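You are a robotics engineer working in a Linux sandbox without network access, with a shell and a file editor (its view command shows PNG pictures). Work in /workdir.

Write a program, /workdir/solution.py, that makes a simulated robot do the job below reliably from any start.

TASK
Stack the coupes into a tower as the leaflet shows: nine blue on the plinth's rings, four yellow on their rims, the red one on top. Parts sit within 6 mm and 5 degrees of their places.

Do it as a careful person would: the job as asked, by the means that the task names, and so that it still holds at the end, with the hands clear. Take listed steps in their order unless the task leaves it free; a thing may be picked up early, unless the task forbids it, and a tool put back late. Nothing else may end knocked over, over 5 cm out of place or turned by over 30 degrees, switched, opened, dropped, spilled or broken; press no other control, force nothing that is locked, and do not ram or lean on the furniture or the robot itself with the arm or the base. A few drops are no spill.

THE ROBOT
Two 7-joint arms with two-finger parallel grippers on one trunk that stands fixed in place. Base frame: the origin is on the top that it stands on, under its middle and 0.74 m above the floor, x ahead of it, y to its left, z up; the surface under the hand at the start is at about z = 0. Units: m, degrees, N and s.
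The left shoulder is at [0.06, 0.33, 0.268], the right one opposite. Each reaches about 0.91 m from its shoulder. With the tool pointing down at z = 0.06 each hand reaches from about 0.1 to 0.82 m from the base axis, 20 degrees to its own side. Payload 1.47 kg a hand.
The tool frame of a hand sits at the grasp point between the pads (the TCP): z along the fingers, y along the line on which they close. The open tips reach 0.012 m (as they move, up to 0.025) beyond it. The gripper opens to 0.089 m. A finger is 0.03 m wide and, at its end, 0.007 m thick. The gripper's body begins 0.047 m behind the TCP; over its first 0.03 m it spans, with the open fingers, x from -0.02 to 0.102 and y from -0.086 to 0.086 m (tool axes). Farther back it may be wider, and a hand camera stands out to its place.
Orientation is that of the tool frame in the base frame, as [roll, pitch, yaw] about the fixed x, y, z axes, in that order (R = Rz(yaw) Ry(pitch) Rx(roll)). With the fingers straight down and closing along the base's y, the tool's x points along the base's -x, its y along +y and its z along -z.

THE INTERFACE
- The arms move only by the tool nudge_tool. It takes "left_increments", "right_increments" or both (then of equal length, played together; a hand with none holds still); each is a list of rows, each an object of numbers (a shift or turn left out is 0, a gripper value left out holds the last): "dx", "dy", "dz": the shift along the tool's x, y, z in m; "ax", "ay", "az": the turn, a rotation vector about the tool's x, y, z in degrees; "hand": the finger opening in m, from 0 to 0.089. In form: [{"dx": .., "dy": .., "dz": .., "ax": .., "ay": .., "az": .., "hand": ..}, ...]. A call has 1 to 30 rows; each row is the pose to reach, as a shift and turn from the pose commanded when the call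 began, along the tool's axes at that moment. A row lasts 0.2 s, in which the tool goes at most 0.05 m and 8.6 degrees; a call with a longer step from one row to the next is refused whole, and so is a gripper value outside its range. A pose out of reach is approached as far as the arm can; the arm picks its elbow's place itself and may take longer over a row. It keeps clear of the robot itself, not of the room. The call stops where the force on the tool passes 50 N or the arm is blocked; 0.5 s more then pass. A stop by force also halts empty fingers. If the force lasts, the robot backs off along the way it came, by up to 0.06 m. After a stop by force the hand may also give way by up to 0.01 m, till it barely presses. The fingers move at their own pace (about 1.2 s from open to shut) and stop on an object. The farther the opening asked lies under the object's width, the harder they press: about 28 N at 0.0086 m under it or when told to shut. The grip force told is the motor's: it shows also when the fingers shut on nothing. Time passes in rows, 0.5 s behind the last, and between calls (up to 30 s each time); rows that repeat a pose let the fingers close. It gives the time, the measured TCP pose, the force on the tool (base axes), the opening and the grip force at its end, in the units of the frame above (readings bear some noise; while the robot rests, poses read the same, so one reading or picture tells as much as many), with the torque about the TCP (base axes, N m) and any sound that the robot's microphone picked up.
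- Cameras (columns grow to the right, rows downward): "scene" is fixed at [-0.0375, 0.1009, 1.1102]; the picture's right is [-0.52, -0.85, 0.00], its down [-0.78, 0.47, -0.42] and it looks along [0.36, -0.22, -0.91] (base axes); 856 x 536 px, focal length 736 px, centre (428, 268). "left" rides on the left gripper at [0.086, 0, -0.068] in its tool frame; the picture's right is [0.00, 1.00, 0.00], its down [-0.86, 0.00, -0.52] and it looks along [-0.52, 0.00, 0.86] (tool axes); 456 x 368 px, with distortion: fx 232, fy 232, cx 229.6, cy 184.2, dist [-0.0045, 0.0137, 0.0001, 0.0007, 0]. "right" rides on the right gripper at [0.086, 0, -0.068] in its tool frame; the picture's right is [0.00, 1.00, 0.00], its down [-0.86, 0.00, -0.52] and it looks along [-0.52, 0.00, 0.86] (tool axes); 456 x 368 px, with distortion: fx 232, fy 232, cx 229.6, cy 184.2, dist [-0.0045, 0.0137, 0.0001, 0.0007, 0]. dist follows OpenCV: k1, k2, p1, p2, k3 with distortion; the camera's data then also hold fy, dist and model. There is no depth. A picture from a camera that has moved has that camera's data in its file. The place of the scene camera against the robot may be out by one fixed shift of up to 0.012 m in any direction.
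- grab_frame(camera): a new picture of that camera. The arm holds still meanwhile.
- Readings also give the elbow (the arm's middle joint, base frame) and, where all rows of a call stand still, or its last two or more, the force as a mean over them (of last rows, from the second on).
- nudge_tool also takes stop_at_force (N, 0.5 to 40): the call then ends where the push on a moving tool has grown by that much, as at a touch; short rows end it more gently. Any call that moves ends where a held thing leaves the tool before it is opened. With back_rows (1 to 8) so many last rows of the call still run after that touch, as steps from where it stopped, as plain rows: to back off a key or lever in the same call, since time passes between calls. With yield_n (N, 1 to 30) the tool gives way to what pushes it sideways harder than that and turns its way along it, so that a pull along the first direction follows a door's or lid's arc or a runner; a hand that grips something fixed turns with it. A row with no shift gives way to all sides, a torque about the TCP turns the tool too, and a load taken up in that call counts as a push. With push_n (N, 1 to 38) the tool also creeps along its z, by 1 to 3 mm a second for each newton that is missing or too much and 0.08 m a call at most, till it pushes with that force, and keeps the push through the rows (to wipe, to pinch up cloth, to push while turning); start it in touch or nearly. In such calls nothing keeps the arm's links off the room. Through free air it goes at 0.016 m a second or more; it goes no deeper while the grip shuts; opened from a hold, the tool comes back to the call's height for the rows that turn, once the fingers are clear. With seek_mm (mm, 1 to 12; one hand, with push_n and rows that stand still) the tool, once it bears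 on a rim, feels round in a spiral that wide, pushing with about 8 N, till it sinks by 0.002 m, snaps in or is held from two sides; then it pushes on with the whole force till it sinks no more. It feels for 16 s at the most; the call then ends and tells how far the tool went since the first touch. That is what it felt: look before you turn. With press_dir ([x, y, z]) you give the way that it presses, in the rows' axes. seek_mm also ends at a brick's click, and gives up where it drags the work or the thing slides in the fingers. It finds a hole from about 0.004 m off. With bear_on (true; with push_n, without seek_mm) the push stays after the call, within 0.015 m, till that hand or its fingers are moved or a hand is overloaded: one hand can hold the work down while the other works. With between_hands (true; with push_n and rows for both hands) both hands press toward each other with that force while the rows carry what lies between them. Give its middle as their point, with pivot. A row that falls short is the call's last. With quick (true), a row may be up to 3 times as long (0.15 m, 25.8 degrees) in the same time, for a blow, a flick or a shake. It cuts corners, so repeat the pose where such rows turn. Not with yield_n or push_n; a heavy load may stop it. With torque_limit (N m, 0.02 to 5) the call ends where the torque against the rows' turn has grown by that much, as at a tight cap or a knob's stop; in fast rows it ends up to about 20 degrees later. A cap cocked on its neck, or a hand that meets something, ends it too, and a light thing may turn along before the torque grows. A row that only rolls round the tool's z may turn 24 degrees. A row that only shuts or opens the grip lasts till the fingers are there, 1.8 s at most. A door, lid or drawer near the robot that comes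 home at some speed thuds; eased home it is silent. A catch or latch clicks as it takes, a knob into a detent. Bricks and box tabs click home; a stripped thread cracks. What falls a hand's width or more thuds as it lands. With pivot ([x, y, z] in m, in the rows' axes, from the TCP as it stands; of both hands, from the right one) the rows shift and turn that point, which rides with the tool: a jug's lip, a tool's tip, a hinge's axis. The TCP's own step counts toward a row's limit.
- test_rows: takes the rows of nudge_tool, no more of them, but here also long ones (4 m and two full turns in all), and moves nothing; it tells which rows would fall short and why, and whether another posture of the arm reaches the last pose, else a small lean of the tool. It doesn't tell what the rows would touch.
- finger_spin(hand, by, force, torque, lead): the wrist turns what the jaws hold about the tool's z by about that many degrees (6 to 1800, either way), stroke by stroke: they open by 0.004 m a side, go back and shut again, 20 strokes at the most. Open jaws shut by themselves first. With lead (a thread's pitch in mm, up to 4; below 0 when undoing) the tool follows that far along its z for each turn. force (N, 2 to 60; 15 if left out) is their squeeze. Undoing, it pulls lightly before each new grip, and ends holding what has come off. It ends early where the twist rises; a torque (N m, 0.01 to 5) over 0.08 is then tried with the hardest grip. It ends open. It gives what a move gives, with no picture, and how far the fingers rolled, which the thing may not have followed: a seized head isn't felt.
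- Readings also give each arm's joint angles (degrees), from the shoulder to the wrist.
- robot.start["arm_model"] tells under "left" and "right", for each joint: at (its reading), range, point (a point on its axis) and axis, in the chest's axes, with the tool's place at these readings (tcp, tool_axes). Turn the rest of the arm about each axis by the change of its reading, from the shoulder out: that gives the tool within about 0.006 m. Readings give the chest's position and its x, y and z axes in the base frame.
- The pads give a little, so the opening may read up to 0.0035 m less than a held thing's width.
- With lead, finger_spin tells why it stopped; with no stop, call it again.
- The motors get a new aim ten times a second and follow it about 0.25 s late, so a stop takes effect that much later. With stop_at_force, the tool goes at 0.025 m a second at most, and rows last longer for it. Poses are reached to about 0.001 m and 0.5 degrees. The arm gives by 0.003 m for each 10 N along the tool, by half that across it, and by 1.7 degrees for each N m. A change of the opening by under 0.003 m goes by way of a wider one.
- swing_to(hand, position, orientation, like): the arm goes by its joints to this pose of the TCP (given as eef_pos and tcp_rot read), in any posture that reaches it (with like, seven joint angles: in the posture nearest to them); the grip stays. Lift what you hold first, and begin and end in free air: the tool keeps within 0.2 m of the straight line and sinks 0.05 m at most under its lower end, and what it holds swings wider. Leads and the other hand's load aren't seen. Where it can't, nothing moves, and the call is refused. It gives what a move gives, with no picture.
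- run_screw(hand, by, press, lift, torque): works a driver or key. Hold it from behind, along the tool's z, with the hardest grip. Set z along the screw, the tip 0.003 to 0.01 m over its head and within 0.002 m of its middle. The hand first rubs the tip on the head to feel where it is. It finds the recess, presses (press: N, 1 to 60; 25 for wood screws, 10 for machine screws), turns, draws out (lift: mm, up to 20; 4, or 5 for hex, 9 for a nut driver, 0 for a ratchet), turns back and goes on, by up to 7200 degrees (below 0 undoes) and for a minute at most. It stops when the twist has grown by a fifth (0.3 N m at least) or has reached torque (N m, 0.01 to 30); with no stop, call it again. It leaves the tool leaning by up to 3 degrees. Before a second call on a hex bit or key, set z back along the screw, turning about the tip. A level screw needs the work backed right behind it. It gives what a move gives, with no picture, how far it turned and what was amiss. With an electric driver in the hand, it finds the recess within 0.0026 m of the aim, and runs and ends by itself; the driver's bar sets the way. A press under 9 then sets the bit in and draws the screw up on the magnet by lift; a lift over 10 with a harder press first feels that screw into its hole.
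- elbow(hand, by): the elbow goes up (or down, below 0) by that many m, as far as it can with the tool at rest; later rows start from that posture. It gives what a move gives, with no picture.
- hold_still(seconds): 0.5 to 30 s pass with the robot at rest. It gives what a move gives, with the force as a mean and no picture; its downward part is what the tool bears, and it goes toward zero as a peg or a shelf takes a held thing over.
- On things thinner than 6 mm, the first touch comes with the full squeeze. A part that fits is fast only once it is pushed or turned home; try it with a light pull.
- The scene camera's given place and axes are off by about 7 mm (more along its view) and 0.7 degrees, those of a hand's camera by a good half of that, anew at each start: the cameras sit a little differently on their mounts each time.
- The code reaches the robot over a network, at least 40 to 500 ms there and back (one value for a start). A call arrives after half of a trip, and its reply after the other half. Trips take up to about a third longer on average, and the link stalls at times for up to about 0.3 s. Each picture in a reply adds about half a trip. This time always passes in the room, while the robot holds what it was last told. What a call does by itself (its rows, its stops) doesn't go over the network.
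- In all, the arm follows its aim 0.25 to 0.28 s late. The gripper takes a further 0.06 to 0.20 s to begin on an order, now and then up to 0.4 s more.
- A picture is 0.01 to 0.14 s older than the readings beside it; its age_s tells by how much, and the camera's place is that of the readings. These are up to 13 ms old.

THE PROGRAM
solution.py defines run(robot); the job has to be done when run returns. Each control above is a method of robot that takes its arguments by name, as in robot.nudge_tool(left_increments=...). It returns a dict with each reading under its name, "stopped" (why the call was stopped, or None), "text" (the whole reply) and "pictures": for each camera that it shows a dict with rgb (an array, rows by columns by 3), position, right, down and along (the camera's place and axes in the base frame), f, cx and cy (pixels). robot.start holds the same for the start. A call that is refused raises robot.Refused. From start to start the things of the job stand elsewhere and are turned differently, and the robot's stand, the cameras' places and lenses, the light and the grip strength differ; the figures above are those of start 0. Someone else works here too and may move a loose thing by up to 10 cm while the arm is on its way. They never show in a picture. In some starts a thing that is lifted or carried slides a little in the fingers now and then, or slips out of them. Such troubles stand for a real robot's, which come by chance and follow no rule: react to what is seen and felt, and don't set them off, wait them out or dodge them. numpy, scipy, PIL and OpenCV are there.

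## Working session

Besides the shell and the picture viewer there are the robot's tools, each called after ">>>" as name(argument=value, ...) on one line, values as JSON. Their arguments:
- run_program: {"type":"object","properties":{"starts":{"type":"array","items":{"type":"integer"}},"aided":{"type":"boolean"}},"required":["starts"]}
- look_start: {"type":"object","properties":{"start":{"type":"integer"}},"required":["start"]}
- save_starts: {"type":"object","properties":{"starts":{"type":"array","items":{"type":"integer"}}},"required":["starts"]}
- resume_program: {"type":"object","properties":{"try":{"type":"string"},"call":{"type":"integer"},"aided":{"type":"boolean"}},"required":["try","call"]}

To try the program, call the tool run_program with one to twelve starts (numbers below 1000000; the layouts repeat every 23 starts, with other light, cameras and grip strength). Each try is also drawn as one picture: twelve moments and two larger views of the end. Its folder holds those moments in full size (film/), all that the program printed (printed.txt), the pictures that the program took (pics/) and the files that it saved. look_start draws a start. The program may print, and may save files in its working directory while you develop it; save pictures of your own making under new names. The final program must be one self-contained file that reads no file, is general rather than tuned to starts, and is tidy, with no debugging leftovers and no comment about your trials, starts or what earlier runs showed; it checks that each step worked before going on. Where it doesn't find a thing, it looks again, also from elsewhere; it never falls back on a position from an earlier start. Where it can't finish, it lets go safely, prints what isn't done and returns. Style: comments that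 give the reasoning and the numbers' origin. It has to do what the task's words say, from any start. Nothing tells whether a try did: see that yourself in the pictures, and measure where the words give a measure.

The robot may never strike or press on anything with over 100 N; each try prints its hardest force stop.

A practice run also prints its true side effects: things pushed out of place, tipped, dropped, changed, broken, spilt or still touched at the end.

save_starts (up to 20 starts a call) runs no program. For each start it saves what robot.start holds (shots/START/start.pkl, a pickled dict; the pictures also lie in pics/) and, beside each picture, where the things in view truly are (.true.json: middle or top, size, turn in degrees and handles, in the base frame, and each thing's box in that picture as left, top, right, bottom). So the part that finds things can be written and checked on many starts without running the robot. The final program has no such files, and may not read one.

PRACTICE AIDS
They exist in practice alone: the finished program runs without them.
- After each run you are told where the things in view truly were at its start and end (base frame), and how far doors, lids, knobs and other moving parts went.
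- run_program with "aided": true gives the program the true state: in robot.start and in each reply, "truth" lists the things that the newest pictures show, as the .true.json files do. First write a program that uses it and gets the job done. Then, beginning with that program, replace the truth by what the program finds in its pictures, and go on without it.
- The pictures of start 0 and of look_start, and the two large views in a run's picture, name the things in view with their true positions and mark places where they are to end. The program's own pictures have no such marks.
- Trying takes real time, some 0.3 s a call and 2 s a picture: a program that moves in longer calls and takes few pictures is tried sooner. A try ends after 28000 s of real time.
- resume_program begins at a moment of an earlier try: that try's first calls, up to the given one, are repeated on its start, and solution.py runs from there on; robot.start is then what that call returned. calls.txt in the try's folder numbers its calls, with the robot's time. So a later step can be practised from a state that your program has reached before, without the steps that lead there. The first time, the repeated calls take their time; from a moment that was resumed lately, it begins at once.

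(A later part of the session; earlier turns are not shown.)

```bash
cd /workdir/dev; cat p3_scene.py
```

```text
# ---------------------------------------------------------------- what is known of the scene

COUNTS = {"blue": 9, "yellow": 4, "red": 1}
CLOSE_ENOUGH = 0.0035   # of the 6 mm allowed; the rest is left for the error of measuring it
WALL = 0.62             # the walls stand 0.64 or more to each side of the table's middle


class Slot:
    """A place in the tower, by its level and its cell in pitches from the plinth's middle."""

    def __init__(self, colour, level, cell):
        self.colour, self.level, self.cell = colour, level, np.array(cell, float)
        self.coupe = None

    def __str__(self):
        return f"{self.colour} at {self.cell.tolist()}"


class Scene:
    """What the cameras have shown: walls, leaflet, plinth, the tower so far and the loose coupes."""

    def __init__(self, robot, arms):
        self.robot, self.arms = robot, arms
        pictures = robot.start["pictures"]
        self.white = {camera: white_of(picture["rgb"]) for camera, picture in pictures.items()}
        self.mounts = {camera: np.zeros(6) for camera in pictures}
        self.first_views = [self.view(arm, pictures) for arm in (None, *arms)]
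        self.leaflet = self.leaflet_match = self.walls = self.plinth = None
        self.note_room([])
        self.slots = ([Slot("blue", 0, cell) for cell in RINGS]
                      + [Slot("yellow", 1, cell / 2) for cell in RINGS if cell.all()] + [Slot("red", 2, (0, 0))])
        self.loose = []
        self.leads = []   # places where a coupe went missing, the latest first

    def tower(self):
        return [slot.coupe for slot in self.slots if slot.coupe]

    def held(self):
        return [arm.held for arm in self.arms if arm.load]

    def coupes(self, but=None):
        """The coupes that rest somewhere."""
        return [coupe for coupe in self.loose + self.tower() if coupe is not but]

    def missing(self):
        """The colour of each coupe whose place isn't known."""
        known = [coupe.colour for coupe in self.coupes() + self.held()]
        return [colour for colour, count in COUNTS.items() for _ in range(count - known.count(colour))]

    def lose(self, coupe):
        self.loose = [other for other in self.loose if other is not coupe]
        self.leads.insert(0, coupe.along(HEIGHT / 2)[:2])

    def vacate(self, slot):
        """Count a slot's coupe as loose, and so all those on higher levels, which must come off first."""
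        for other in self.slots:
            if other.coupe and (other is slot or other.level > slot.level):
                self.loose.append(other.coupe)
                other.coupe = None

    def gaps(self):
        return [slot for slot in self.slots if not slot.coupe]

    def sole_of(self, slot):
        return at_height(on_plinth(self.plinth, slot.cell), PLINTH_TOP + slot.level * HEIGHT)

    def off_plinth(self, places):
        """How far these places lie outside the plinth's edge."""
        return np.abs(turned(places[..., :2] - self.plinth[:2], -self.plinth[2])).max(-1) - PLINTH_HALF

    def points(self, coupes):
        """Points all over these coupes and the leaflet."""
        return np.concatenate([coupe.shell() for coupe in coupes] + [leaflet_sheet(self.leaflet, 0.012, margin=0.01)])

    # ------------------------------------------------------------ looking

    def view(self, arm, pictures):
        camera = arm.side if arm else "scene"
        view = View(camera, pictures[camera], self.white[camera], self.mounts[camera],
                    np.vstack([POLE, *(each.bulk(each.angles) for each in self.arms)]))
        if arm:
            view = view.without(hand_corners(arm.pose, arm.read("finger_gap"))[:2])
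            # The finger links and the housing fill the picture's lower edge.
            view.clear[int(0.82 * len(view.clear)):] = 0
        return view

    def look(self, arm=None):
        """A new view from this arm's hand, or from the scene camera."""
        return self.view(arm, self.robot.grab_frame(camera=arm.side if arm else "scene")["pictures"])

    def apart(self, view, coupe):
        """The view less the places where known coupes of the same colour would blur an outline."""
        return view.without(bodies(other for other in self.coupes(but=coupe)
                                   if other.colour == coupe.colour and np.linalg.norm(other.sole - coupe.sole) > 0.03))

    def in_front(self, view, coupe):
        """The parts of the coupes that are nearer to a camera than this one."""
        return bodies(other for other in self.coupes(but=coupe) if other.depth_in(view) < coupe.depth_in(view))

    def unexplained(self, view):
        """The view less the leaflet and the known coupes."""
        known = bodies(self.coupes() + self.held(), margin=0.003)
        return view.without([leaflet_sheet(self.leaflet, 0.05, margin=0.01), *known])

    def resting(self, view, coupe, reaches=(0.008, 0.004, 0.002)):
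        """Fit a coupe that rests at a known height and tilt: (coupe, share of agreeing outline)."""
        spin = coupe.axes.apply([0, 0, 10.0], inverse=True)[:2]
        return fit_coupe([self.apart(view, coupe)], coupe, (*STANDING, (0, 0, 0, *spin)), reaches)

    def note_room(self, views):
        """Find the leaflet, and the y of the right and the left wall, in the first views and these."""
        views = list(dict.fromkeys(self.first_views + views))
        self.leaflet_match, self.leaflet = search_leaflet(views)
        score, middle = search_table(views, self.leaflet[1])
        # A score over 0.6 puts the middle within 0.02. Under it, keep off the walls by either guess.
        guesses = [middle] if score > 0.6 else [middle, self.leaflet[1]]
        self.walls = np.array([max(guesses) - WALL, min(guesses) + WALL])
        dbg("room: leaflet", self.leaflet.round(3), "walls", self.walls.round(3), round(score, 2), "match", round(self.leaflet_match, 2))  #D

    def note_coupes(self, view):
        """Bring the list of loose coupes up to date with a hand's view, which tells of those on the table."""
        view = view.without(bodies(self.tower() + self.held()))
        for coupe in list(self.loose):
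            hiding = [leaflet_sheet(self.leaflet, 0.05)] + bodies(other for other in self.loose if other is not coupe)
            coloured, shown = coverage(view.without(hiding), coupe)
            if shown > 0.7 and coloured < 0.2:
                dbg("  gone", coupe.colour, coupe.sole.round(3), view.camera)  #D
                self.lose(coupe)
        for coupe, share in standing_coupes(view):
            behind = turned(coupe.sole[:2] - self.leaflet[:2], -self.leaflet[2])
            if share < 0.55 or self.off_plinth(coupe.sole) < 0 or (behind[0] > -0.02 and abs(behind[1]) < 0.22):
                continue
            known = [other for other in self.loose if np.linalg.norm(other.along(0.04) - coupe.along(0.04)) < 0.045]
            if known and known[0].fallen:
                continue
            if not known or np.linalg.norm(known[0].sole - coupe.sole) > 0.008: dbg("  new" if not known else "  shifted", coupe.colour, coupe.sole.round(3), view.camera, round(share, 2))  #D
            self.loose = [other for other in self.loose if other not in known] + [coupe]

    def note_strays(self, views, place):
        """Add missing coupes near a place that have fallen over or stand on the plinth, as two views or more show."""
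        for colour in dict.fromkeys(self.missing()):
            coupe = stray_coupe([self.unexplained(view) for view in views], colour, place)
            if coupe and not coupe.lying:
                # It stands flat on one of the levels, unless it is stuck in a bowl.
                low = coupe.along(HEIGHT / 2)[2] - HEIGHT / 2
                levels = [0.0] if self.off_plinth(coupe.sole) > 0.01 else PLINTH_TOP + HEIGHT * np.arange(3)
                low = next((z for z in levels if abs(z - low) < 0.012), low)
                coupe = Coupe(colour, at_height(coupe.along(0.06)[:2], low + HEIGHT * coupe.fallen),
                              Rotation.from_euler("x", np.pi * coupe.fallen))
            if coupe:
                dbg("  stray", colour, coupe.along(0.039).round(4), round(coupe.tilt), round(heading(coupe.axis)))  #D
                self.loose.append(coupe)

    def note_tower(self, views):
        """Take the coupes that are no longer in their slots off the books; returns whether all were."""
        upset = {}
        for slot in self.slots:
            if coupe := slot.coupe:
                bare = [self.apart(view, coupe).without(self.in_front(view, coupe)) for view in views]
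                # With under 40 outline points in view it is hidden, like the middle one below.
                if sum(outline_edges(view, coupe, 0.004)[4] for view in bare) >= 40:
                    seen, share = fit_coupe(bare, coupe, STANDING, reaches=(0.012, 0.008, 0.004, 0.002))
                    dbg("  tower", slot, round(share, 2), ((seen.sole - coupe.sole) * 1000).round(1), ((seen.sole - self.sole_of(slot)) * 1000).round(1))  #D
                    # These views are good to 2 or 3 mm, the close one after letting go to 1 mm.
                    if share < 0.25 or (np.linalg.norm(seen.sole - coupe.sole) > 0.004
                                        and np.linalg.norm(seen.sole - self.sole_of(slot)) > 0.0055):
                        upset[slot] = (seen, share)
        for slot, (seen, share) in sorted(upset.items(), key=lambda item: -item[0].level):
            print(f"The {slot} is out of place.")
            slot.coupe = seen
            self.vacate(slot)
            if share < 0.5:
                self.lose(seen)
        return not upset

    def hints(self, view):
        """Places on the table that patches of a missing colour point to, the thickest patch first."""
        view, grid = self.unexplained(view), table_grid(0.005).reshape(-1, 2)
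        points = at_height(grid, 0.045)   # between the middles of a standing and a lying bowl
        patches = sum(view.tint[colour] for colour in set(self.missing())) * view.clear > 0.5
        thickness = view.thickness(patches, points)
        # A known coupe leaves a fringe of up to 0.005 round its mask; a bowl is 0.02 thick.
        while thickness.max() > 0.007:
            place = grid[thickness.argmax()]
            thickness[spacing(grid, place) < 0.05] = 0
            yield place


# ---------------------------------------------------------------- getting about

OVER = 0.025                       # room under a travelling hand or foot; a coupe may slide down a little
LOW = PLINTH_TOP + HEIGHT + OVER   # so this is the least height at which either travels
SWIVELS = (0, -25, 25, -50, 50)    # of the elbow, as the third joint's angle
LEVERS = np.radians((0.55, 0.6, 0.45, 0.55, 0.3, 0.3, 0.12))   # how far a degree of each joint takes the hand

# A way's steps are legs for rows and, between them, swivels of the elbow (or None) and swings.
Way = namedtuple("Way", "steps angles")
Swing = namedtuple("Swing", "pose angles")


class Scout:
    """Tries ways on an arm's model, among the rest of the robot, the room and some coupes.

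    Where rows would lead an arm into the robot, it swings its elbow aside with no regard
    for the walls. So every way is tried here first.
    """

    chance = np.random.default_rng(0)

    def __init__(self, arm, scene, beside, coupes=(), load=None):
        self.arm, self.scene, self.beside, self.coupes, self.load = arm, scene, beside, coupes, load
        self.points = scene.points(coupes)

    def spare(self, pose, angles):
        """What is left over the arm's margins to the robot itself, the room, the joints' ends and the things."""
        balls, corners = self.arm.bulk(angles), hand_corners(pose).reshape(-1, 3)
        robot = min(between(balls[SWINGING], self.beside) - 0.008, between(balls[WRIST], balls[TRUNK]) - 0.006,
                    clearance(pose, np.vstack([self.beside, balls[TRUNK]])) - 0.003)
        x, y, z, radius = np.vstack([balls[SWINGING], at_height(corners, 0)]).T
        # There is a wall on the right, one behind the leaflet, and on the left a cabinet
        # beside the table's far half. The links may pass in front of that, the hand never.
        (right, left), x = self.scene.walls, x - self.scene.leaflet[0]
        cabinet = np.maximum(left - y, np.where(radius > 0, -0.33 - x, -1))
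        room = (np.min([y - right, 0.19 - x, cabinet], 0) - radius).min()
        # With the fourth joint at 23 degrees the arm is straight, and with the third past 72
        # the elbow is about to flip over to the outside.
        joints = np.array([min(self.arm.slack(angles) - 4, angles[3] - 35), 72 - abs(angles[2])])
        return np.array([robot, min(room, (z - radius).min() * 10 - 0.02), *joints / 500,
                         between(balls[SWINGING], self.points[::7]) - 0.015])

    def room(self, pose):
        """The least distance between the things and the hand or its load."""
        room = clearance(pose, self.points)
        return min(room, carried(self.load, ORIGIN, pose).clearance(self.points)) if self.load else room

    def clear(self, start, legs):
        """Whether hand and load get along these legs; at first they may be as near to a thing as they start."""
        least, rows = min(self.room(start), 0.001), np.vstack(rows_of(start, legs))
        return self.room(rows[-1]) > 0.001 and all(self.room(pose) >= least for pose in rows)

    def course(self, pose, angles, legs, swivel=None, give=0.0):
        """The angles after a swivel, if any, and some legs; None if the arm has no room."""
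        stations = [] if swivel is None else [(pose, angle) for angle in np.linspace(angles[2], swivel, 6)[1:]]
        stations += [(row, None) for run in rows_of(pose, legs) for row in run]
        # A way out of a tight spot may be as tight as the spot, but not get tight again.
        least = np.minimum(self.spare(pose, angles) - 0.003, 0)
        for pose, angle in stations:
            angles = self.arm.solve(pose, angles, angle)
            if angles is None or ((left := self.spare(pose, angles)) < least - give).any():
                Scout.why = ("reach" if angles is None else left.round(3), pose.round(2))  #D
                return None
            least = np.clip(left - 0.006, least, 0)
        return angles

    # ------------------------------------------------------------ up, across and down, by rows

    def crossing(self, start, goal, higher):
        """Poses from over the start to over the goal, round what is too tall to pass over."""
        arm = self.arm
        under = max(hand_depth(start), hand_depth(goal), (HEIGHT - 0.006) * bool(self.load))
        floor = max(LOW + under, min(start[2], goal[2])) + higher

        def height(place):
            """Each end's own height holds till hand and load are clear of what stands there."""
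            return max(floor, *(end[2] - max(spacing(place, end) - 0.18, 0) for end in (start, goal)))

        first, last = backed(start, height(start)), backed(goal, height(goal))
        sheet = leaflet_sheet(self.scene.leaflet, 0.04)
        tops = np.array([coupe.along(HEIGHT) for coupe in self.coupes]).reshape(-1, 3)
        walls = list(product(np.arange(-0.16, 0.8, 0.02), self.scene.walls))
        # With its hand down an arm reaches from 0.22 to 0.68, and the hand sweeps 0.11 round its TCP.
        zones = [([arm.base], 0.30, 60), (arm.base + 0.8 * unit(np.arange(0, 360, 3)), 0.16, 200),
                 (self.beside, 0.25, 60), (walls, 0.13, 400),
                 (sheet[sheet[:, 2] > floor - under - OVER], 0.08, 200), (sheet[sheet[:, 2] > floor], 0.14, 200),
                 (tops[tops[:, 2] + 0.01 > floor - under], 0.15, 200)]
        if self.load:
            # Should the load slip, it had better not land on another coupe.
            zones += [(tops, 0.09, 4), (tops[tops[:, 2] > HEIGHT + 0.005], 0.11, 10)]
        places = route(first, last, zones)
        share = np.append(0, np.cumsum(np.linalg.norm(np.diff(places, axis=0), axis=1) + 1e-9))
        share /= share[-1]
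        poses = first + share[:, None] * (last - first)
        poses[1:-1, :3] = np.reshape([(*place, height(place)) for place in places[1:-1]], (-1, 3))
        # The wrist's own twist changes evenly, so it never passes its end stop.
        poses[:, 5] = arm.bearing(poses) + arm.twist(first) + share * (arm.twist(last) - arm.twist(first))
        return poses

    def by_rows(self, start, angles, legs, higher):
        """A way from a pose to the first of these legs that lets the others follow, or None."""
        across, way = self.crossing(start, legs[0], higher), Way([], angles)
        if not (self.clear(start, [across[0]]) and self.clear(across[0], [across, *legs])):
            Scout.why = ("things",)  #D
            return None
        for pose, part in ((start, [across[0]]), (across[0], [across]), (across[-1], legs)):
            # Rows leave the elbow a little further out each time round; the tool strays
            # some millimetres while that is undone.
            swivels = [None, *SWIVELS] if abs(way.angles[2]) < 40 else [0, None, *SWIVELS[1:]]
            for swivel in swivels if self.room(pose) > 0.02 else [None]:
                if (after := self.course(pose, way.angles, part, swivel)) is not None:
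                    way = Way(way.steps + [swivel, part[0]], after)
                    break
            else:
                return None
        return way

    # ------------------------------------------------------------ out of tight spots, by the joints

    def airy(self, angles, least):
        """Whether a swing, which is less exact than rows, may pass through these angles."""
        pose = self.arm.pose_of(angles)
        lowest = pose[2] - hand_depth(pose)
        if self.load:
            lowest = min(lowest, carried(self.load, ORIGIN, pose).bottom)
        return (0.04 < lowest < 0.4 and axes_of(pose).apply([0, 0, 1.0])[2] < -0.25
                and (self.spare(pose, angles) >= least).all() and self.room(pose) > 0.03)

    def toward(self, angles, target, least, steps=None):
        """The angles that a swing toward a target gets to, in so many steps of 0.02 at most."""
        for step in np.linspace(angles, target, int(np.linalg.norm((target - angles) * LEVERS) / 0.02) + 2)[1:][:steps]:
            if not self.airy(step, least):
                break
            angles = step
        return angles

    def link(self, first, lasts, least):
        """Angles that lead from the first to one of the lasts in straight swings, or None.

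        A tree grows from each end, in turn toward random angles and toward the other tree.
        """
        trees, ends = ([[first]], [[last] for last in lasts]), np.vstack([first, *lasts])
        for count in range(150):
            target, order = self.chance.uniform(ends.min(0) - 40, ends.max(0) + 40) if count else first, (-1) ** count
            for tree, steps in zip(trees[::order], (8, None)):
                path = tree[np.linalg.norm(([path[-1] for path in tree] - target) * LEVERS, axis=1).argmin()]
                target = self.toward(path[-1], target, least, steps)
                tree.append(path + [target])
            if (trees[0][-1][-1] == trees[1][-1][-1]).all():
                path, short = trees[0][-1] + trees[1][-1][::-1], [first]
                while len(path) > 1:
                    # Each corner that can be cut, is.
                    path = path[next((i for i in range(len(path) - 1, 1, -1)
                                      if (self.toward(path[0], path[i], least) == path[i]).all()), 1):]
                    short.append(path[0])
                return short
        Scout.why = ("no link",)  #D
        return None

    def by_joints(self, start, angles, legs):
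        """The same as by_rows, but with swings between the free air over the two ends."""
        least = np.minimum(self.spare(start, angles) - 0.003, 0)
        firsts, lasts = ([backed(end, end[2] + lift) for lift in (0, 0.04, 0.08, 0.12)] for end in (start, legs[0]))
        first = next((Swing(pose, after) for pose in firsts if self.clear(start, [pose])
                      and (after := self.course(start, angles, [pose])) is not None and self.airy(after, least)), None)
        ends = {}
        for pose, swivel in product([pose for pose in lasts if first and self.clear(pose, legs)], SWIVELS):
            if (swivel not in ends and (last := self.arm.posture(pose, swivel)) is not None and self.airy(last, 0)
                    and (after := self.course(pose, last, legs)) is not None):
                ends[swivel] = (Swing(pose, last), after)
        if not ends: Scout.why = ("no first" if not first else "no last", *Scout.why)  #D
        path = ends and self.link(first.angles, [last.angles for last, _ in ends.values()], least)
        if not path:
            return None
        last, after = next(end for end in ends.values() if (end[0].angles == path[-1]).all())
        swings = [first]
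        for one, two in zip(path, path[1:]):
            # In swings of 30 degrees a joint, the tool keeps near the line that was tried.
            for step in np.linspace(one, two, int(np.abs(two - one).max() / 30) + 2)[1:]:
                swings.append(Swing(continued(self.arm.pose_of(step), swings[-1].pose), step))
        return Way([first.pose, *swings[1:-1], last, legs[0]], after)


class Pilot:
    """Takes the arms about, one at a time, with the other one parked."""

    def __init__(self, arms, scene):
        self.arms, self.scene = arms, scene
        self.homes, self.at_home, self.strains = {}, set(), {}
        self.balky = None   # an arm for which the robot found its rows out of reach

    def other(self, arm):
        return self.arms[arm is self.arms[0]]

    def scout(self, arm, coupes=(), load=None, parked=False):
        """A scout with the other arm as it stands, or as it would when parked."""
        other = self.other(arm)
        angles = self.homes[other].angles if parked and other in self.homes.keys() - self.at_home else other.angles
        # A way that is planned ahead gets a little extra, so that it still holds when it is gone.
        return Scout(arm, self.scene, np.vstack([POLE, other.bulk(angles)]) + (0, 0, 0, 0.002 * parked), coupes, load)

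    def strain(self, arm, pose):
        """A cost for holding a pose: 0 if that is easy, infinite if the arm can't."""
        key = (arm.side, *pose.round(3))
        if key not in self.strains:
            self.strains[key], scout = np.inf, self.scout(arm, parked=True)
            for swivel in SWIVELS:
                angles = arm.posture(pose, swivel)
                if angles is None and swivel == 0:
                    break
                if angles is not None and (spare := scout.spare(pose, angles)).min() > 0:
                    self.strains[key] = np.maximum(1 - spare / 0.03, 0).sum() + abs(swivel) / 50
                    break
        return self.strains[key]

    def find_homes(self, place):
        """Give each arm the resting pose and angles that leave the most room round the place of work."""
        self.strains.clear()
        for arm in self.arms:
            options, scout = [], Scout(arm, self.scene, POLE)
            for angle, reach, swivel in product(range(-20, 101, 10), (0.30, 0.36, 0.42), SWIVELS):
                pose = arm.pose_at(at_height(arm.base + reach * unit(angle * arm.outward), 0.36))
                angles = arm.posture(pose, swivel)
                if angles is not None and scout.spare(pose, angles).min() > 0.015:
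                    balls = arm.bulk(angles)
                    gaps = spacing(balls, place) - balls[:, 3]
                    options.append((np.exp(-gaps / 0.1).sum() * (1 + abs(swivel) / 150), Swing(pose, angles)))
            if options:
                self.homes[arm] = min(options, key=lambda option: option[0])[1]
                dbg("home", arm.side, *(v.round(2) for v in self.homes[arm]))  #D
                if np.linalg.norm(self.homes[arm].pose[:3] - arm.pose[:3]) > 0.01:
                    self.at_home.discard(arm)

    def plan(self, arm, start, angles, legs, coupes, load=None, parked=False):
        """A way from a pose, past these coupes, to the first of some legs that lets the others follow; or None."""
        scout = self.scout(arm, coupes, load and carried(load, start, ORIGIN), parked)
        for higher in () if arm is self.balky else (0, 0.07, 0.15):
            if way := scout.by_rows(start, angles, legs, higher):
                return way
        return scout.by_joints(start, angles, legs)

    def passable(self, arm, legs):
        """Whether the arm and its load get along these legs, which differ a little from a planned way."""
        scout = self.scout(arm, self.scene.coupes(), arm.load)
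        return scout.clear(arm.pose, legs) and scout.course(arm.pose, arm.angles, legs, give=0.004) is not None

    def draw_in(self, arm):
        """A hand may start off the table's side, next to the furniture: bring it straight in, by feel."""
        # The hand sweeps 0.11 round its TCP.
        beyond = arm.outward * (arm.pose[1] - self.scene.walls[int(arm.outward > 0)]) + 0.11
        for shift in np.arange(beyond, 0.005, -0.02):
            if self.passable(arm, [pose := shifted(arm.pose, (0, -arm.outward * shift))]):
                arm.feel_to(pose, force=5)
                return

    def follow(self, arm, steps):
        """Go along a way's steps, with legs that follow each other in one move."""
        self.at_home.discard(arm)
        self.balky, legs = None, []
        if any(isinstance(step, Swing) for step in steps): dbg("  DETOUR", arm.side, sum(isinstance(step, Swing) for step in steps), bool(arm.load))  #D
        for step in [*(step for step in steps if step is not None), None]:
            if isinstance(step, np.ndarray):
                if (np.abs(step - np.vstack([arm.pose, *legs])[-1]) > np.repeat((0.001, 0.5), 3)).any():
                    legs.append(step)
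                continue
            if legs and not arm.can_follow(legs):
                self.balky = arm
                raise Trouble(f"the {arm.side} arm would fall short")
            arm.move(*legs, step=0.04 if arm.load else 0.048, gap=None if arm.load else OPEN)
            legs = []
            if isinstance(step, Swing):
                arm.swing(*step)
            elif step is not None:
                arm.swivel_to(step)

    def travel(self, arm, pose):
        """Take the hand to a pose if there is a way; returns whether there was."""
        if way := self.plan(arm, arm.pose, arm.angles, [pose], self.scene.coupes(), arm.held):
            self.follow(arm, way.steps)
        else: dbg("   no way", arm.side, pose.round(2), *Scout.why)  #D
        return bool(way)

    def park(self, arm):
        """Take an arm home, if there is a way; returns whether it is there."""
        if arm in self.homes and arm not in self.at_home and self.travel(arm, self.homes[arm].pose):
            swivel = self.homes[arm].angles[2]
            if self.scout(arm).course(arm.pose, arm.angles, [], swivel) is not None:
                arm.swivel_to(swivel)
            self.at_home.add(arm)
        return arm in self.at_home

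    def make_way_for(self, arm):
        """Park the other arm; if this one is in its way, this one goes home first."""
        if not self.park(self.other(arm)) and self.park(arm):
            self.park(self.other(arm))

    def go(self, arm, pose):
        """Take the hand to a pose with the other arm out of the way, if it can get there."""
        if self.strain(arm, pose) == np.inf:
            return False
        self.make_way_for(arm)
        return self.travel(arm, pose)
```

```bash
cd /workdir/dev; sed -n 1,380p p4_job.py
```

```text
# ---------------------------------------------------------------- choosing the next move

GRIP_HEIGHT = HEIGHT - 0.010   # there the pads cover the bowl's straight wall
CRAMPED = 0.215                # nearer to its own base than this, an arm can't point straight down
PITCHES = (0, 20, -20, 32, -32, 44, -44, -55)   # further down, the camera would meet the table
LEANS = (32, -44, -32, 20, -55)                 # a quarter turn on, these leave the hand the most room
BARRED = 20.0                  # a cost far over that of any pose that an arm can hold

Move = namedtuple("Move", "arm coupe pick put sole slot")


def by_foot(pose, coupe):
    """Whether the fingers close along the axis of a coupe on its side, and so on the disc of its foot."""
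    return abs(axes_of(pose).apply(coupe.axis, inverse=True)[1]) > 0.7


def grip_pose(coupe, pitch, yaw):
    """The tool round a bowl, 5 mm toward the camera and so away from the neighbours in the tower.

    Or on a foot, as deep as keeps the tips, 0.025 beyond the TCP, 3 mm off the stem.
    """
    pose = np.array([0, 0, 0, 180.0, pitch, yaw])
    height, offset = (FOOT_THICKNESS / 2, (0, 0, -0.032)) if by_foot(pose, coupe) else (GRIP_HEIGHT, (0.005, 0, -0.004))
    return shifted(pose, coupe.along(height) + axes_of(pose).apply(offset))


def can_set(pose, coupe, stand):
    """Whether the hand, which turns with the coupe, stays above it when that is stood up, or else laid down."""
    _, across, along = axes_of(pose).apply(coupe.axis, inverse=True)
    return -along > 0.3 and abs(across) < 0.2 if stand else abs(along) < 0.85


def set_down(pose, coupe, sole):
    """The tool pose that brings the coupe, held as it is at `pose`, to `sole`.

    It comes upright or, if the sole is to be a bowl's radius up, on its side with the hand on top.
    """
    up = coupe.axis
    if sole[2] == BOWL_RADIUS:
        up = np.cross(np.cross(up, axes_of(pose).apply([0, 0, -1.0])), up)
    turn = Rotation.align_vectors([0, 0, 1.0], up)[0]
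    if turn.magnitude() < np.radians(3 if sole[2] else 8):
        # That is within the error of measuring it, and on the table a coupe rights itself from more.
        turn = Rotation.identity()
    angles = (turn * axes_of(pose)).as_euler("xyz", degrees=True)
    return continued(np.append(sole + turn.apply(pose[:3] - coupe.sole), angles), pose)


def over(pick):
    """The pose from which a coupe gets a last look, with the whole hand over the rims."""
    return backed(pick, max(LOW + hand_depth(pick), pick[2] + 0.06))


def alike(pose, other, distance, angle):
    return np.linalg.norm(pose[:3] - other[:3]) < distance and np.abs(pose[4:] - other[4:]).sum() < angle


class Planner:
    """Chooses which arm takes which coupe where, and with what grip."""

    def __init__(self, arms, scene, pilot):
        self.arms, self.scene, self.pilot = arms, scene, pilot
        self.forget()
        # Bowls stand 6 mm apart, too close for a finger. So each level grows from one corner
        # along a diagonal, with the fingers across it and the camera ahead, where it sees the
        # foot on bare slate. Take the diagonal that suits the arms best.
        fronts = [cell for cell in RINGS if cell.all()]
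        tables = [self.slot_costs(front) for front in fronts]
        scores = [table.min(0).sum() + 0.1 * table.sum() + abs(wrap(scene.plinth[2] + heading(front))) / 45
                  for front, table in zip(fronts, tables)]
        self.front, costs = fronts[np.argmin(scores)], tables[np.argmin(scores)]
        self.can_fill = {arm: set(compress(scene.slots, row < BARRED)) for arm, row in zip(arms, costs)}
        dbg("front", self.front, np.round(scores, 1), "\n", costs.round(1))  #D

    def forget(self):
        """Start afresh with what keeps the moves from going round in circles."""
        self.failed = {arm: [] for arm in self.arms}   # picks and puts that went wrong
        self.spots_used = []
        self.stalls = Counter()   # by the tower's size: how often no coupe could go straight in

    def put_cost(self, arm, slot, coupes):
        """The cost of the best put from straight above among these coupes, BARRED if there is none."""
        coupe = Coupe(slot.colour, self.scene.sole_of(slot))
        puts = self.slot_puts(arm, coupe, grip_pose(coupe, 0, 0), slot, self.scene.points(coupes))
        return min([cost for cost, _ in puts], default=BARRED)

    def slot_costs(self, front):
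        """[arm, slot]: the put's cost if the tower grows toward this corner."""
        self.front, scene = front, self.scene
        before = {slot: [Coupe(other.colour, scene.sole_of(other)) for other in scene.slots
                         if self.precedes(other, slot)] for slot in scene.slots}
        return np.array([[self.put_cost(arm, slot, before[slot]) for slot in scene.slots] for arm in self.arms])

    def precedes(self, slot, other):
        return slot.level < other.level or (slot.level == other.level and slot is not other
                                            and ((other.cell - slot.cell) * self.front >= 0).all())

    def next_slots(self):
        gaps = self.scene.gaps()
        return [slot for slot in gaps if not any(self.precedes(other, slot) for other in gaps)]

    def littered(self):
        """Whether a fallen coupe lies where the tower would wall it in."""
        return any(coupe.fallen and self.scene.off_plinth(coupe.along(HEIGHT / 2)) < 0.05 for coupe in self.scene.loose)

    @property
    def ahead(self):
        return self.scene.plinth[2] + heading(self.front)

    def entry(self, move):
        """The pose in which the coupe is measured before it goes in: up a little, and ahead."""
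        return shifted(move.put, (*(0.02 * unit(self.ahead) * bool(move.slot)), OVER))

    # ------------------------------------------------------------ grips

    def ranked(self, arm, poses, points):
        """(cost, pose) of those poses that the arm can hold with its hand off these points."""
        points = points[spacing(points, poses[0]) < 0.3]
        for pose in poses:
            # The wrist ends at 175 degrees, and near that the elbow swings wide.
            if abs(arm.twist(pose)) > 140 or any(alike(pose, other, 0.02, 17) for other in self.failed[arm]):
                continue
            if (room := clearance(pose, points)) > 0.002 and self.pilot.strain(arm, pose) < np.inf:
                yield 0.005 / min(room, 0.02) + self.pilot.strain(arm, pose), pose

    def grip(self, coupe, pitch, yaw):
        """The pose for a grip, raised if the fingers, which grow 2 mm as they shut, would meet table or plinth."""
        pose = grip_pose(coupe, pitch, yaw)
        floor = PLINTH_TOP * (self.scene.off_plinth(hand_corners(pose)[:2]).min() < 0.012)
        return raised(pose, np.clip(floor + 0.005 + hand_depth(pose) - pose[2], 0, 0.015))

    def picks(self, arm, coupe, pitch, points):
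        bearing = arm.bearing(coupe.sole)
        if coupe.lying:
            # The fingers close square to its axis, or so little askew that both pads still meet the bowl.
            # Closing along it, on the foot, lets the hand lean sideways into corners.
            turns = np.array([0, 20, -20] + [90] * int(abs(coupe.tilt - 90) < 15))
            twists = wrap(heading(coupe.axis) + np.append(turns, turns + 180) - bearing)
        elif self.scene.off_plinth(coupe.sole) < 0:
            twists = wrap(self.ahead + np.arange(0, 360, 15) - bearing)
        else:
            twists = np.arange(-135, 136, 15)
        return self.ranked(arm, [self.grip(coupe, pitch, bearing + twist) for twist in twists], points)

    def puts(self, arm, coupe, pick, sole, twists, points):
        pose = set_down(pick, coupe, sole)
        return self.ranked(arm, [np.array([*(sole[:2] + turned(pose[:2] - sole[:2], yaw - pose[5])), *pose[2:5], yaw])
                                 for yaw in arm.bearing(sole) + np.asarray(twists)], points)

    def slot_puts(self, arm, coupe, pick, slot, points):
        sole = self.scene.sole_of(slot)
        twists = wrap(self.ahead - arm.bearing(sole) + np.array([0, -20, 20, -40, 40, -60, 60, 180]))
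        return [(cost + abs(wrap(pose[5] - self.ahead)) / 30, pose)
                for cost, pose in self.puts(arm, coupe, pick, sole, twists, points)]

    def grasps(self, arm, coupe, pitches, points, stand=True):
        """(cost, pose) picks that can stand the coupe up, or else lay it down, in lists that hold it alike."""
        if arm.load:
            if can_set(arm.pose, coupe, stand):
                yield [(0.0, arm.pose)]
            return
        for pitch in pitches:
            picks = list(self.picks(arm, coupe, pitch, points))
            if coupe.lying:
                yield from ([pick] for pick in picks if can_set(pick[1], coupe, stand))
            elif picks and can_set(picks[0][1], coupe, stand):
                yield picks

    def pairings(self, arm, coupe, picks, puts, useful=lambda move: True):
        """A few unlike and useful combinations of (cost, pose) picks and (cost, pose, sole, slot) puts."""
        options, tried = [], []
        for (pick_cost, pick), (put_cost, put, sole, slot) in product(picks, puts):
            turning = sum(abs(arm.twist(pick) - arm.twist(pose)) for pose in (put, arm.pose))
            options.append((pick_cost + put_cost + turning / 300, Move(arm, coupe, pick, put, sole, slot)))
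        for _, move in sorted(options, key=lambda option: option[0]):
            again = any(alike(move.pick, old.pick, 0.02, 25) and alike(move.put, old.put, 0.05, 30) for old in tried)
            if len(tried) < 4 and not again and useful(move):
                tried.append(move)
                yield move

    # ------------------------------------------------------------ moves

    def into_tower(self, coupes, arms, pitches=(0,)):
        """Moves that bring one of these coupes straight into the tower, best first."""
        slots = self.next_slots()

        def effort(pair):
            """Near coupes first, with the nearer arm and few changes of arm. An arm that can
            fill only some slots goes first, lest its coupes have to be handed over."""
            arm, coupe = pair
            return (spacing(coupe.sole, self.scene.plinth) + 0.4 * (arm in self.pilot.at_home)
                    + 3 * max(arm.reach(coupe.sole) - self.pilot.other(arm).reach(coupe.sole), 0)
                    - any(slot.colour == coupe.colour and slot not in self.can_fill[arm] for slot in self.scene.gaps()))

        for arm, coupe in sorted(product(arms, coupes), key=effort):
            if coupe.colour == slots[0].colour and not coupe.fallen and not self.littered():
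                points = self.scene.points(self.scene.coupes(but=coupe))
                for picks in self.grasps(arm, coupe, pitches, points):
                    # The slots nearest the arm's base are best left to the other arm.
                    yield from self.pairings(arm, coupe, picks, [
                        (cost - arm.reach(pose), pose, self.scene.sole_of(slot), slot)
                        for slot in slots for cost, pose in self.slot_puts(arm, coupe, picks[0][1], slot, points)])

    def free_spots(self, arm, coupe, taker, shunned, extra):
        """(cost, sole) of spots on the table where the taker can grip a coupe, the near and roomy ones first."""
        scene, spots, others = self.scene, table_grid(0.015).reshape(-1, 2), self.scene.coupes(but=coupe)
        behind, beside = turned(spots - scene.leaflet[:2], -scene.leaflet[2]).T
        rooms = [  # what a spot has, the least that will do on a crowded table, and what is better
            (scene.off_plinth(spots) - extra, 0.035, 0.06),
            (WALL - np.abs(spots[:, 1] - scene.walls.mean()), 0.11, 0.14),
            (np.maximum(-behind, np.minimum(np.abs(beside) - 0.23, 0.1 - behind)), 0.04, 0.06),   # off the leaflet
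            (spots[:, 0], 0.10, 0.12),                                                            # ahead of the robot
            (0.68 - np.maximum(arm.reach(spots), taker.reach(spots)), 0, 0),
            *((each.reach(spots), CRAMPED, CRAMPED + 0.03) for each in self.arms),
            *((spacing(spots, other.along(0.04)) - 0.04 * other.fallen, 0.07, 0.085 + extra) for other in others),
            *((spacing(spots, place), 0, 0.17) for place in shunned),
            *((spacing(spots, place), 0.02, 0) for place in self.spots_used)]
        # Each want counts as a way that is longer by 0.3 or more.
        costs = spacing(spots, coupe.sole)
        for room, least, better in rooms:
            costs += np.select([room < least, room < better], [np.inf, 0.3 + 5 * (better - room)])
        points = scene.points(others)
        while (cost := costs.min()) < np.inf:
            spot = at_height(spots[costs.argmin()], 0)
            fits = any(self.picks(taker, Coupe(coupe.colour, spot), 0, points))
            costs[spacing(spots, spot) < (0.05 if fits else 0.025)] = np.inf
            if fits:
                yield cost, spot

    def aside(self, coupe, arms, shunned, stand=True, takers=()):
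        """Moves that stand or lay a coupe on the table, where an arm that can build with it can get it."""
        points = self.scene.points(self.scene.coupes(but=coupe))
        pitches = dict.fromkeys(LEANS + PITCHES) if stand and coupe.lying else PITCHES
        # On its side, a coupe reaches about 0.05 further from its sole.
        height, extra = (0.0, 0.0) if stand else (BOWL_RADIUS, 0.045)
        slots = ([slot for slot in self.next_slots() if slot.colour == coupe.colour]
                 or [slot for slot in self.scene.gaps() if slot.colour == coupe.colour])

        def useful(move):
            """A coupe is only laid down so that it can be stood up from there."""
            laid = carried(coupe, move.pick, move.put)
            return stand or any(can_set(pose, laid, True) for arm, pitch in product(self.arms, LEANS[:3])
                                for _, pose in self.picks(arm, laid, pitch, points))

        for arm in sorted(arms, key=lambda arm: arm.reach(coupe.sole)):
            either = sorted((arm, self.pilot.other(arm)), key=lambda taker: -len(self.can_fill[taker] & set(slots)))
            for taker in takers or either:
                spots = None
                for picks in self.grasps(arm, coupe, pitches, points, stand):
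                    if spots is None:
                        spots = [(cost, at_height(spot[:2], height))
                                 for cost, spot in islice(self.free_spots(arm, coupe, taker, shunned, extra), 12)]
                    puts = [(cost + 4 * spot_cost, pose, spot, None) for spot_cost, spot in spots
                            for cost, pose in self.puts(arm, coupe, picks[0][1], spot, range(-135, 136, 45), points)]
                    yield from self.pairings(arm, coupe, picks, puts, useful)

    def awkward(self, coupe):
        """Whether a coupe has fallen, is on the plinth, or can't be gripped from straight above."""
        points = self.scene.points(self.scene.coupes(but=coupe))
        arms = sorted(self.arms, key=lambda arm: arm.reach(coupe.sole))
        return (coupe.fallen or self.scene.off_plinth(coupe.sole) < 0.02
                or not any(any(self.picks(arm, coupe, 0, points)) for arm in arms))

    def clearing(self, place, spared, shunned):
        """Moves that take away the loose coupes round a place, but for the spared ones."""
        # An open hand reaches 0.10 to its camera's side, and a bowl is 0.056 wide.
        near = [coupe for coupe in self.scene.loose if coupe not in spared and spacing(coupe.sole, place) < 0.16]
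        near.sort(key=lambda coupe: spacing(coupe.sole, place))
        yield from self.into_tower(near, self.arms)
        for coupe in near:
            yield from (move for move in self.aside(coupe, self.arms, shunned) if spacing(move.sole, place) > 0.16)

    def moves(self):
        """All moves that help, the most urgent first."""
        scene = self.scene
        # The tower could later bar the way to the awkward coupes, so they come out first.
        awkward = sorted(filter(self.awkward, scene.loose), key=lambda coupe: (
            -coupe.sole[2].round(2), min(self.arms, key=lambda arm: arm.reach(coupe.sole)) in self.pilot.at_home))
        shunned = [coupe.sole for coupe in awkward]
        for arm in self.arms:
            if arm.load:
                yield from self.into_tower([arm.held], [arm])
                for stand in (True, False):
                    yield from self.aside(arm.held, [arm], shunned, stand)
                return
        rest = {coupe: [other.sole for other in awkward if other is not coupe] for coupe in awkward}
        for coupe in awkward:
            yield from self.into_tower([coupe], self.arms)
            yield from self.aside(coupe, self.arms, rest[coupe])
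        for coupe in awkward:
            if coupe.fallen:
                # One that is upside down, or can't be got from the rim's side, takes two turns.
                yield from self.aside(coupe, self.arms, rest[coupe], stand=False)
            yield from self.clearing(coupe.sole, awkward, shunned)
        yield from self.into_tower(scene.loose, self.arms)
        slots = self.next_slots()
        wanted = [coupe for coupe in scene.loose if coupe.colour == slots[0].colour and not self.littered()]
        takers = [arm for arm in self.arms if any(self.put_cost(arm, slot, scene.coupes()) < BARRED for slot in slots)]
        self.stalls[len(scene.tower())] += 1
        if takers and self.stalls[len(scene.tower())] < 3:
            # No arm that can fill a slot gets to a coupe for it: hand one over.
            for coupe in sorted(wanted, key=lambda coupe: -spacing(coupe.sole, scene.plinth)):
                if not any(np.linalg.norm(coupe.sole - spot) < 0.01 for spot in self.spots_used[-1:]):
                    yield from self.aside(coupe, self.arms, shunned, takers=takers)
        yield from self.into_tower(wanted, self.arms, PITCHES[1:5])
        for slot in slots if wanted else ():
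            yield from self.clearing(scene.sole_of(slot), [], [scene.sole_of(slot)])

    def ways(self, move, parked):
        """The ways to the coupe and on to its place, if the arm can also get home from there."""
        arm, plan, others = move.arm, self.pilot.plan, self.scene.coupes(but=move.coupe)
        # For a foot the fingers are only ajar, and so miss the bowl that open ones would meet.
        in_the_way = others if by_foot(move.pick, move.coupe) else others + [move.coupe]
        fetch = (Way([], arm.angles) if arm.load else
                 plan(arm, arm.pose, arm.angles, [over(move.pick), move.pick], in_the_way, parked=parked))
        carry = fetch and plan(arm, move.pick, fetch.angles, [self.entry(move), move.put], others, move.coupe, parked)
        home, placed = self.pilot.homes.get(arm), carried(move.coupe, move.pick, move.put)
        if carry and (not home or plan(arm, move.put, carry.angles, [home.pose], others + [placed], parked=True)):
            return fetch, carry
        dbg("  no", "leave" if carry else "carry" if fetch else "fetch", arm.side, move.coupe.sole.round(3), round(arm.twist(move.pick)), round(move.pick[4]), "->", move.sole.round(3), round(arm.twist(move.put)), *Scout.why)  #D
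        return None

    def choose(self):
        return next((move for move in self.moves() if self.ways(move, parked=True)), None)


# ---------------------------------------------------------------- the job

# From 0.34 up, a hand's camera takes in about 0.3 by 0.6. So these poses (x, outward from the
# table's middle, twist) show the table's half, with what is behind the plinth or by the arm's base.
LOOKOUTS = ((0.38, 0.42, 0), (0.45, 0.28, -130), (0.30, 0.08, 0), (0.48, 0.05, 0), (0.24, 0.48, 0), (0.54, 0.40, 0),
            (0.20, 0.00, 90))


class Job:
    def __init__(self, robot):
        self.robot = robot
        self.arms = [Arm(robot, "left"), Arm(robot, "right")]
        self.scene = Scene(robot, self.arms)
        self.pilot = Pilot(self.arms, self.scene)
        self.planner = None
        self.mishaps = (Trouble, robot.Refused, ValueError)   # the last from a fit with nothing to go by
        self.unfound = 0        # so many coupes were still missing after the last search
        self.impasses = 0       # so often no move was found since the tower last grew
        self.in_doubt = False   # whether the tower is due for a look

    # ------------------------------------------------------------ finding things

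    def find_plinth(self, views):
        """The plinth's rough place: from these views, else from over what they show of it, or over the table."""
        guesses = sorted((follow_plinth(view, search_plinth(view)) for view in views), key=lambda guess: -guess[1])
        dbg("guesses", [(plinth.round(3), agreeing) for plinth, agreeing in guesses])  #D
        if guesses[0][1] > ALL_RINGS:
            return guesses[0][0]
        places = ([plinth[:2] for plinth, agreeing in guesses if agreeing > ALL_RINGS / 3]
                  + [np.array([x, self.scene.walls.mean() + y]) for y, x in product((0, 0.15, -0.15), (0.34, 0.22))])
        self.pilot.find_homes(places[0])
        for place in places:
            for view in islice(self.views_of(place, (0, -60, 60)), 2):
                if (plinth := plinth_in(view)) is not None:
                    return plinth
        raise Trouble("the plinth was not found")

    def circle_plinth(self, arm, height):
        """Three views of the plinth from this arm's hand, as far as they can be had."""
        plinth, views = self.scene.plinth, []
        for twist, aside in ((-100, 0.07), (0, -0.04), (100, 0.07))[::1 if arm.twist(arm.pose) < 0 else -1]:
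            place = plinth[:2] + max(aside, 0.29 - arm.reach(plinth)) * unit(arm.bearing(plinth))
            if any(self.pilot.go(arm, arm.pose_at(at_height(place, z), twist * share))
                   for z, share in product((height, height + 0.06), (1.0, 0.7, 0.4))):
                views.append(self.scene.look(arm))
        return views

    def survey(self):
        """Find the plinth, calibrate the cameras on its rings, then find the room and the coupes."""
        scene, sightings = self.scene, []
        views = list(scene.first_views) if scene.plinth is None else [scene.look()]
        for arm in self.arms:
```

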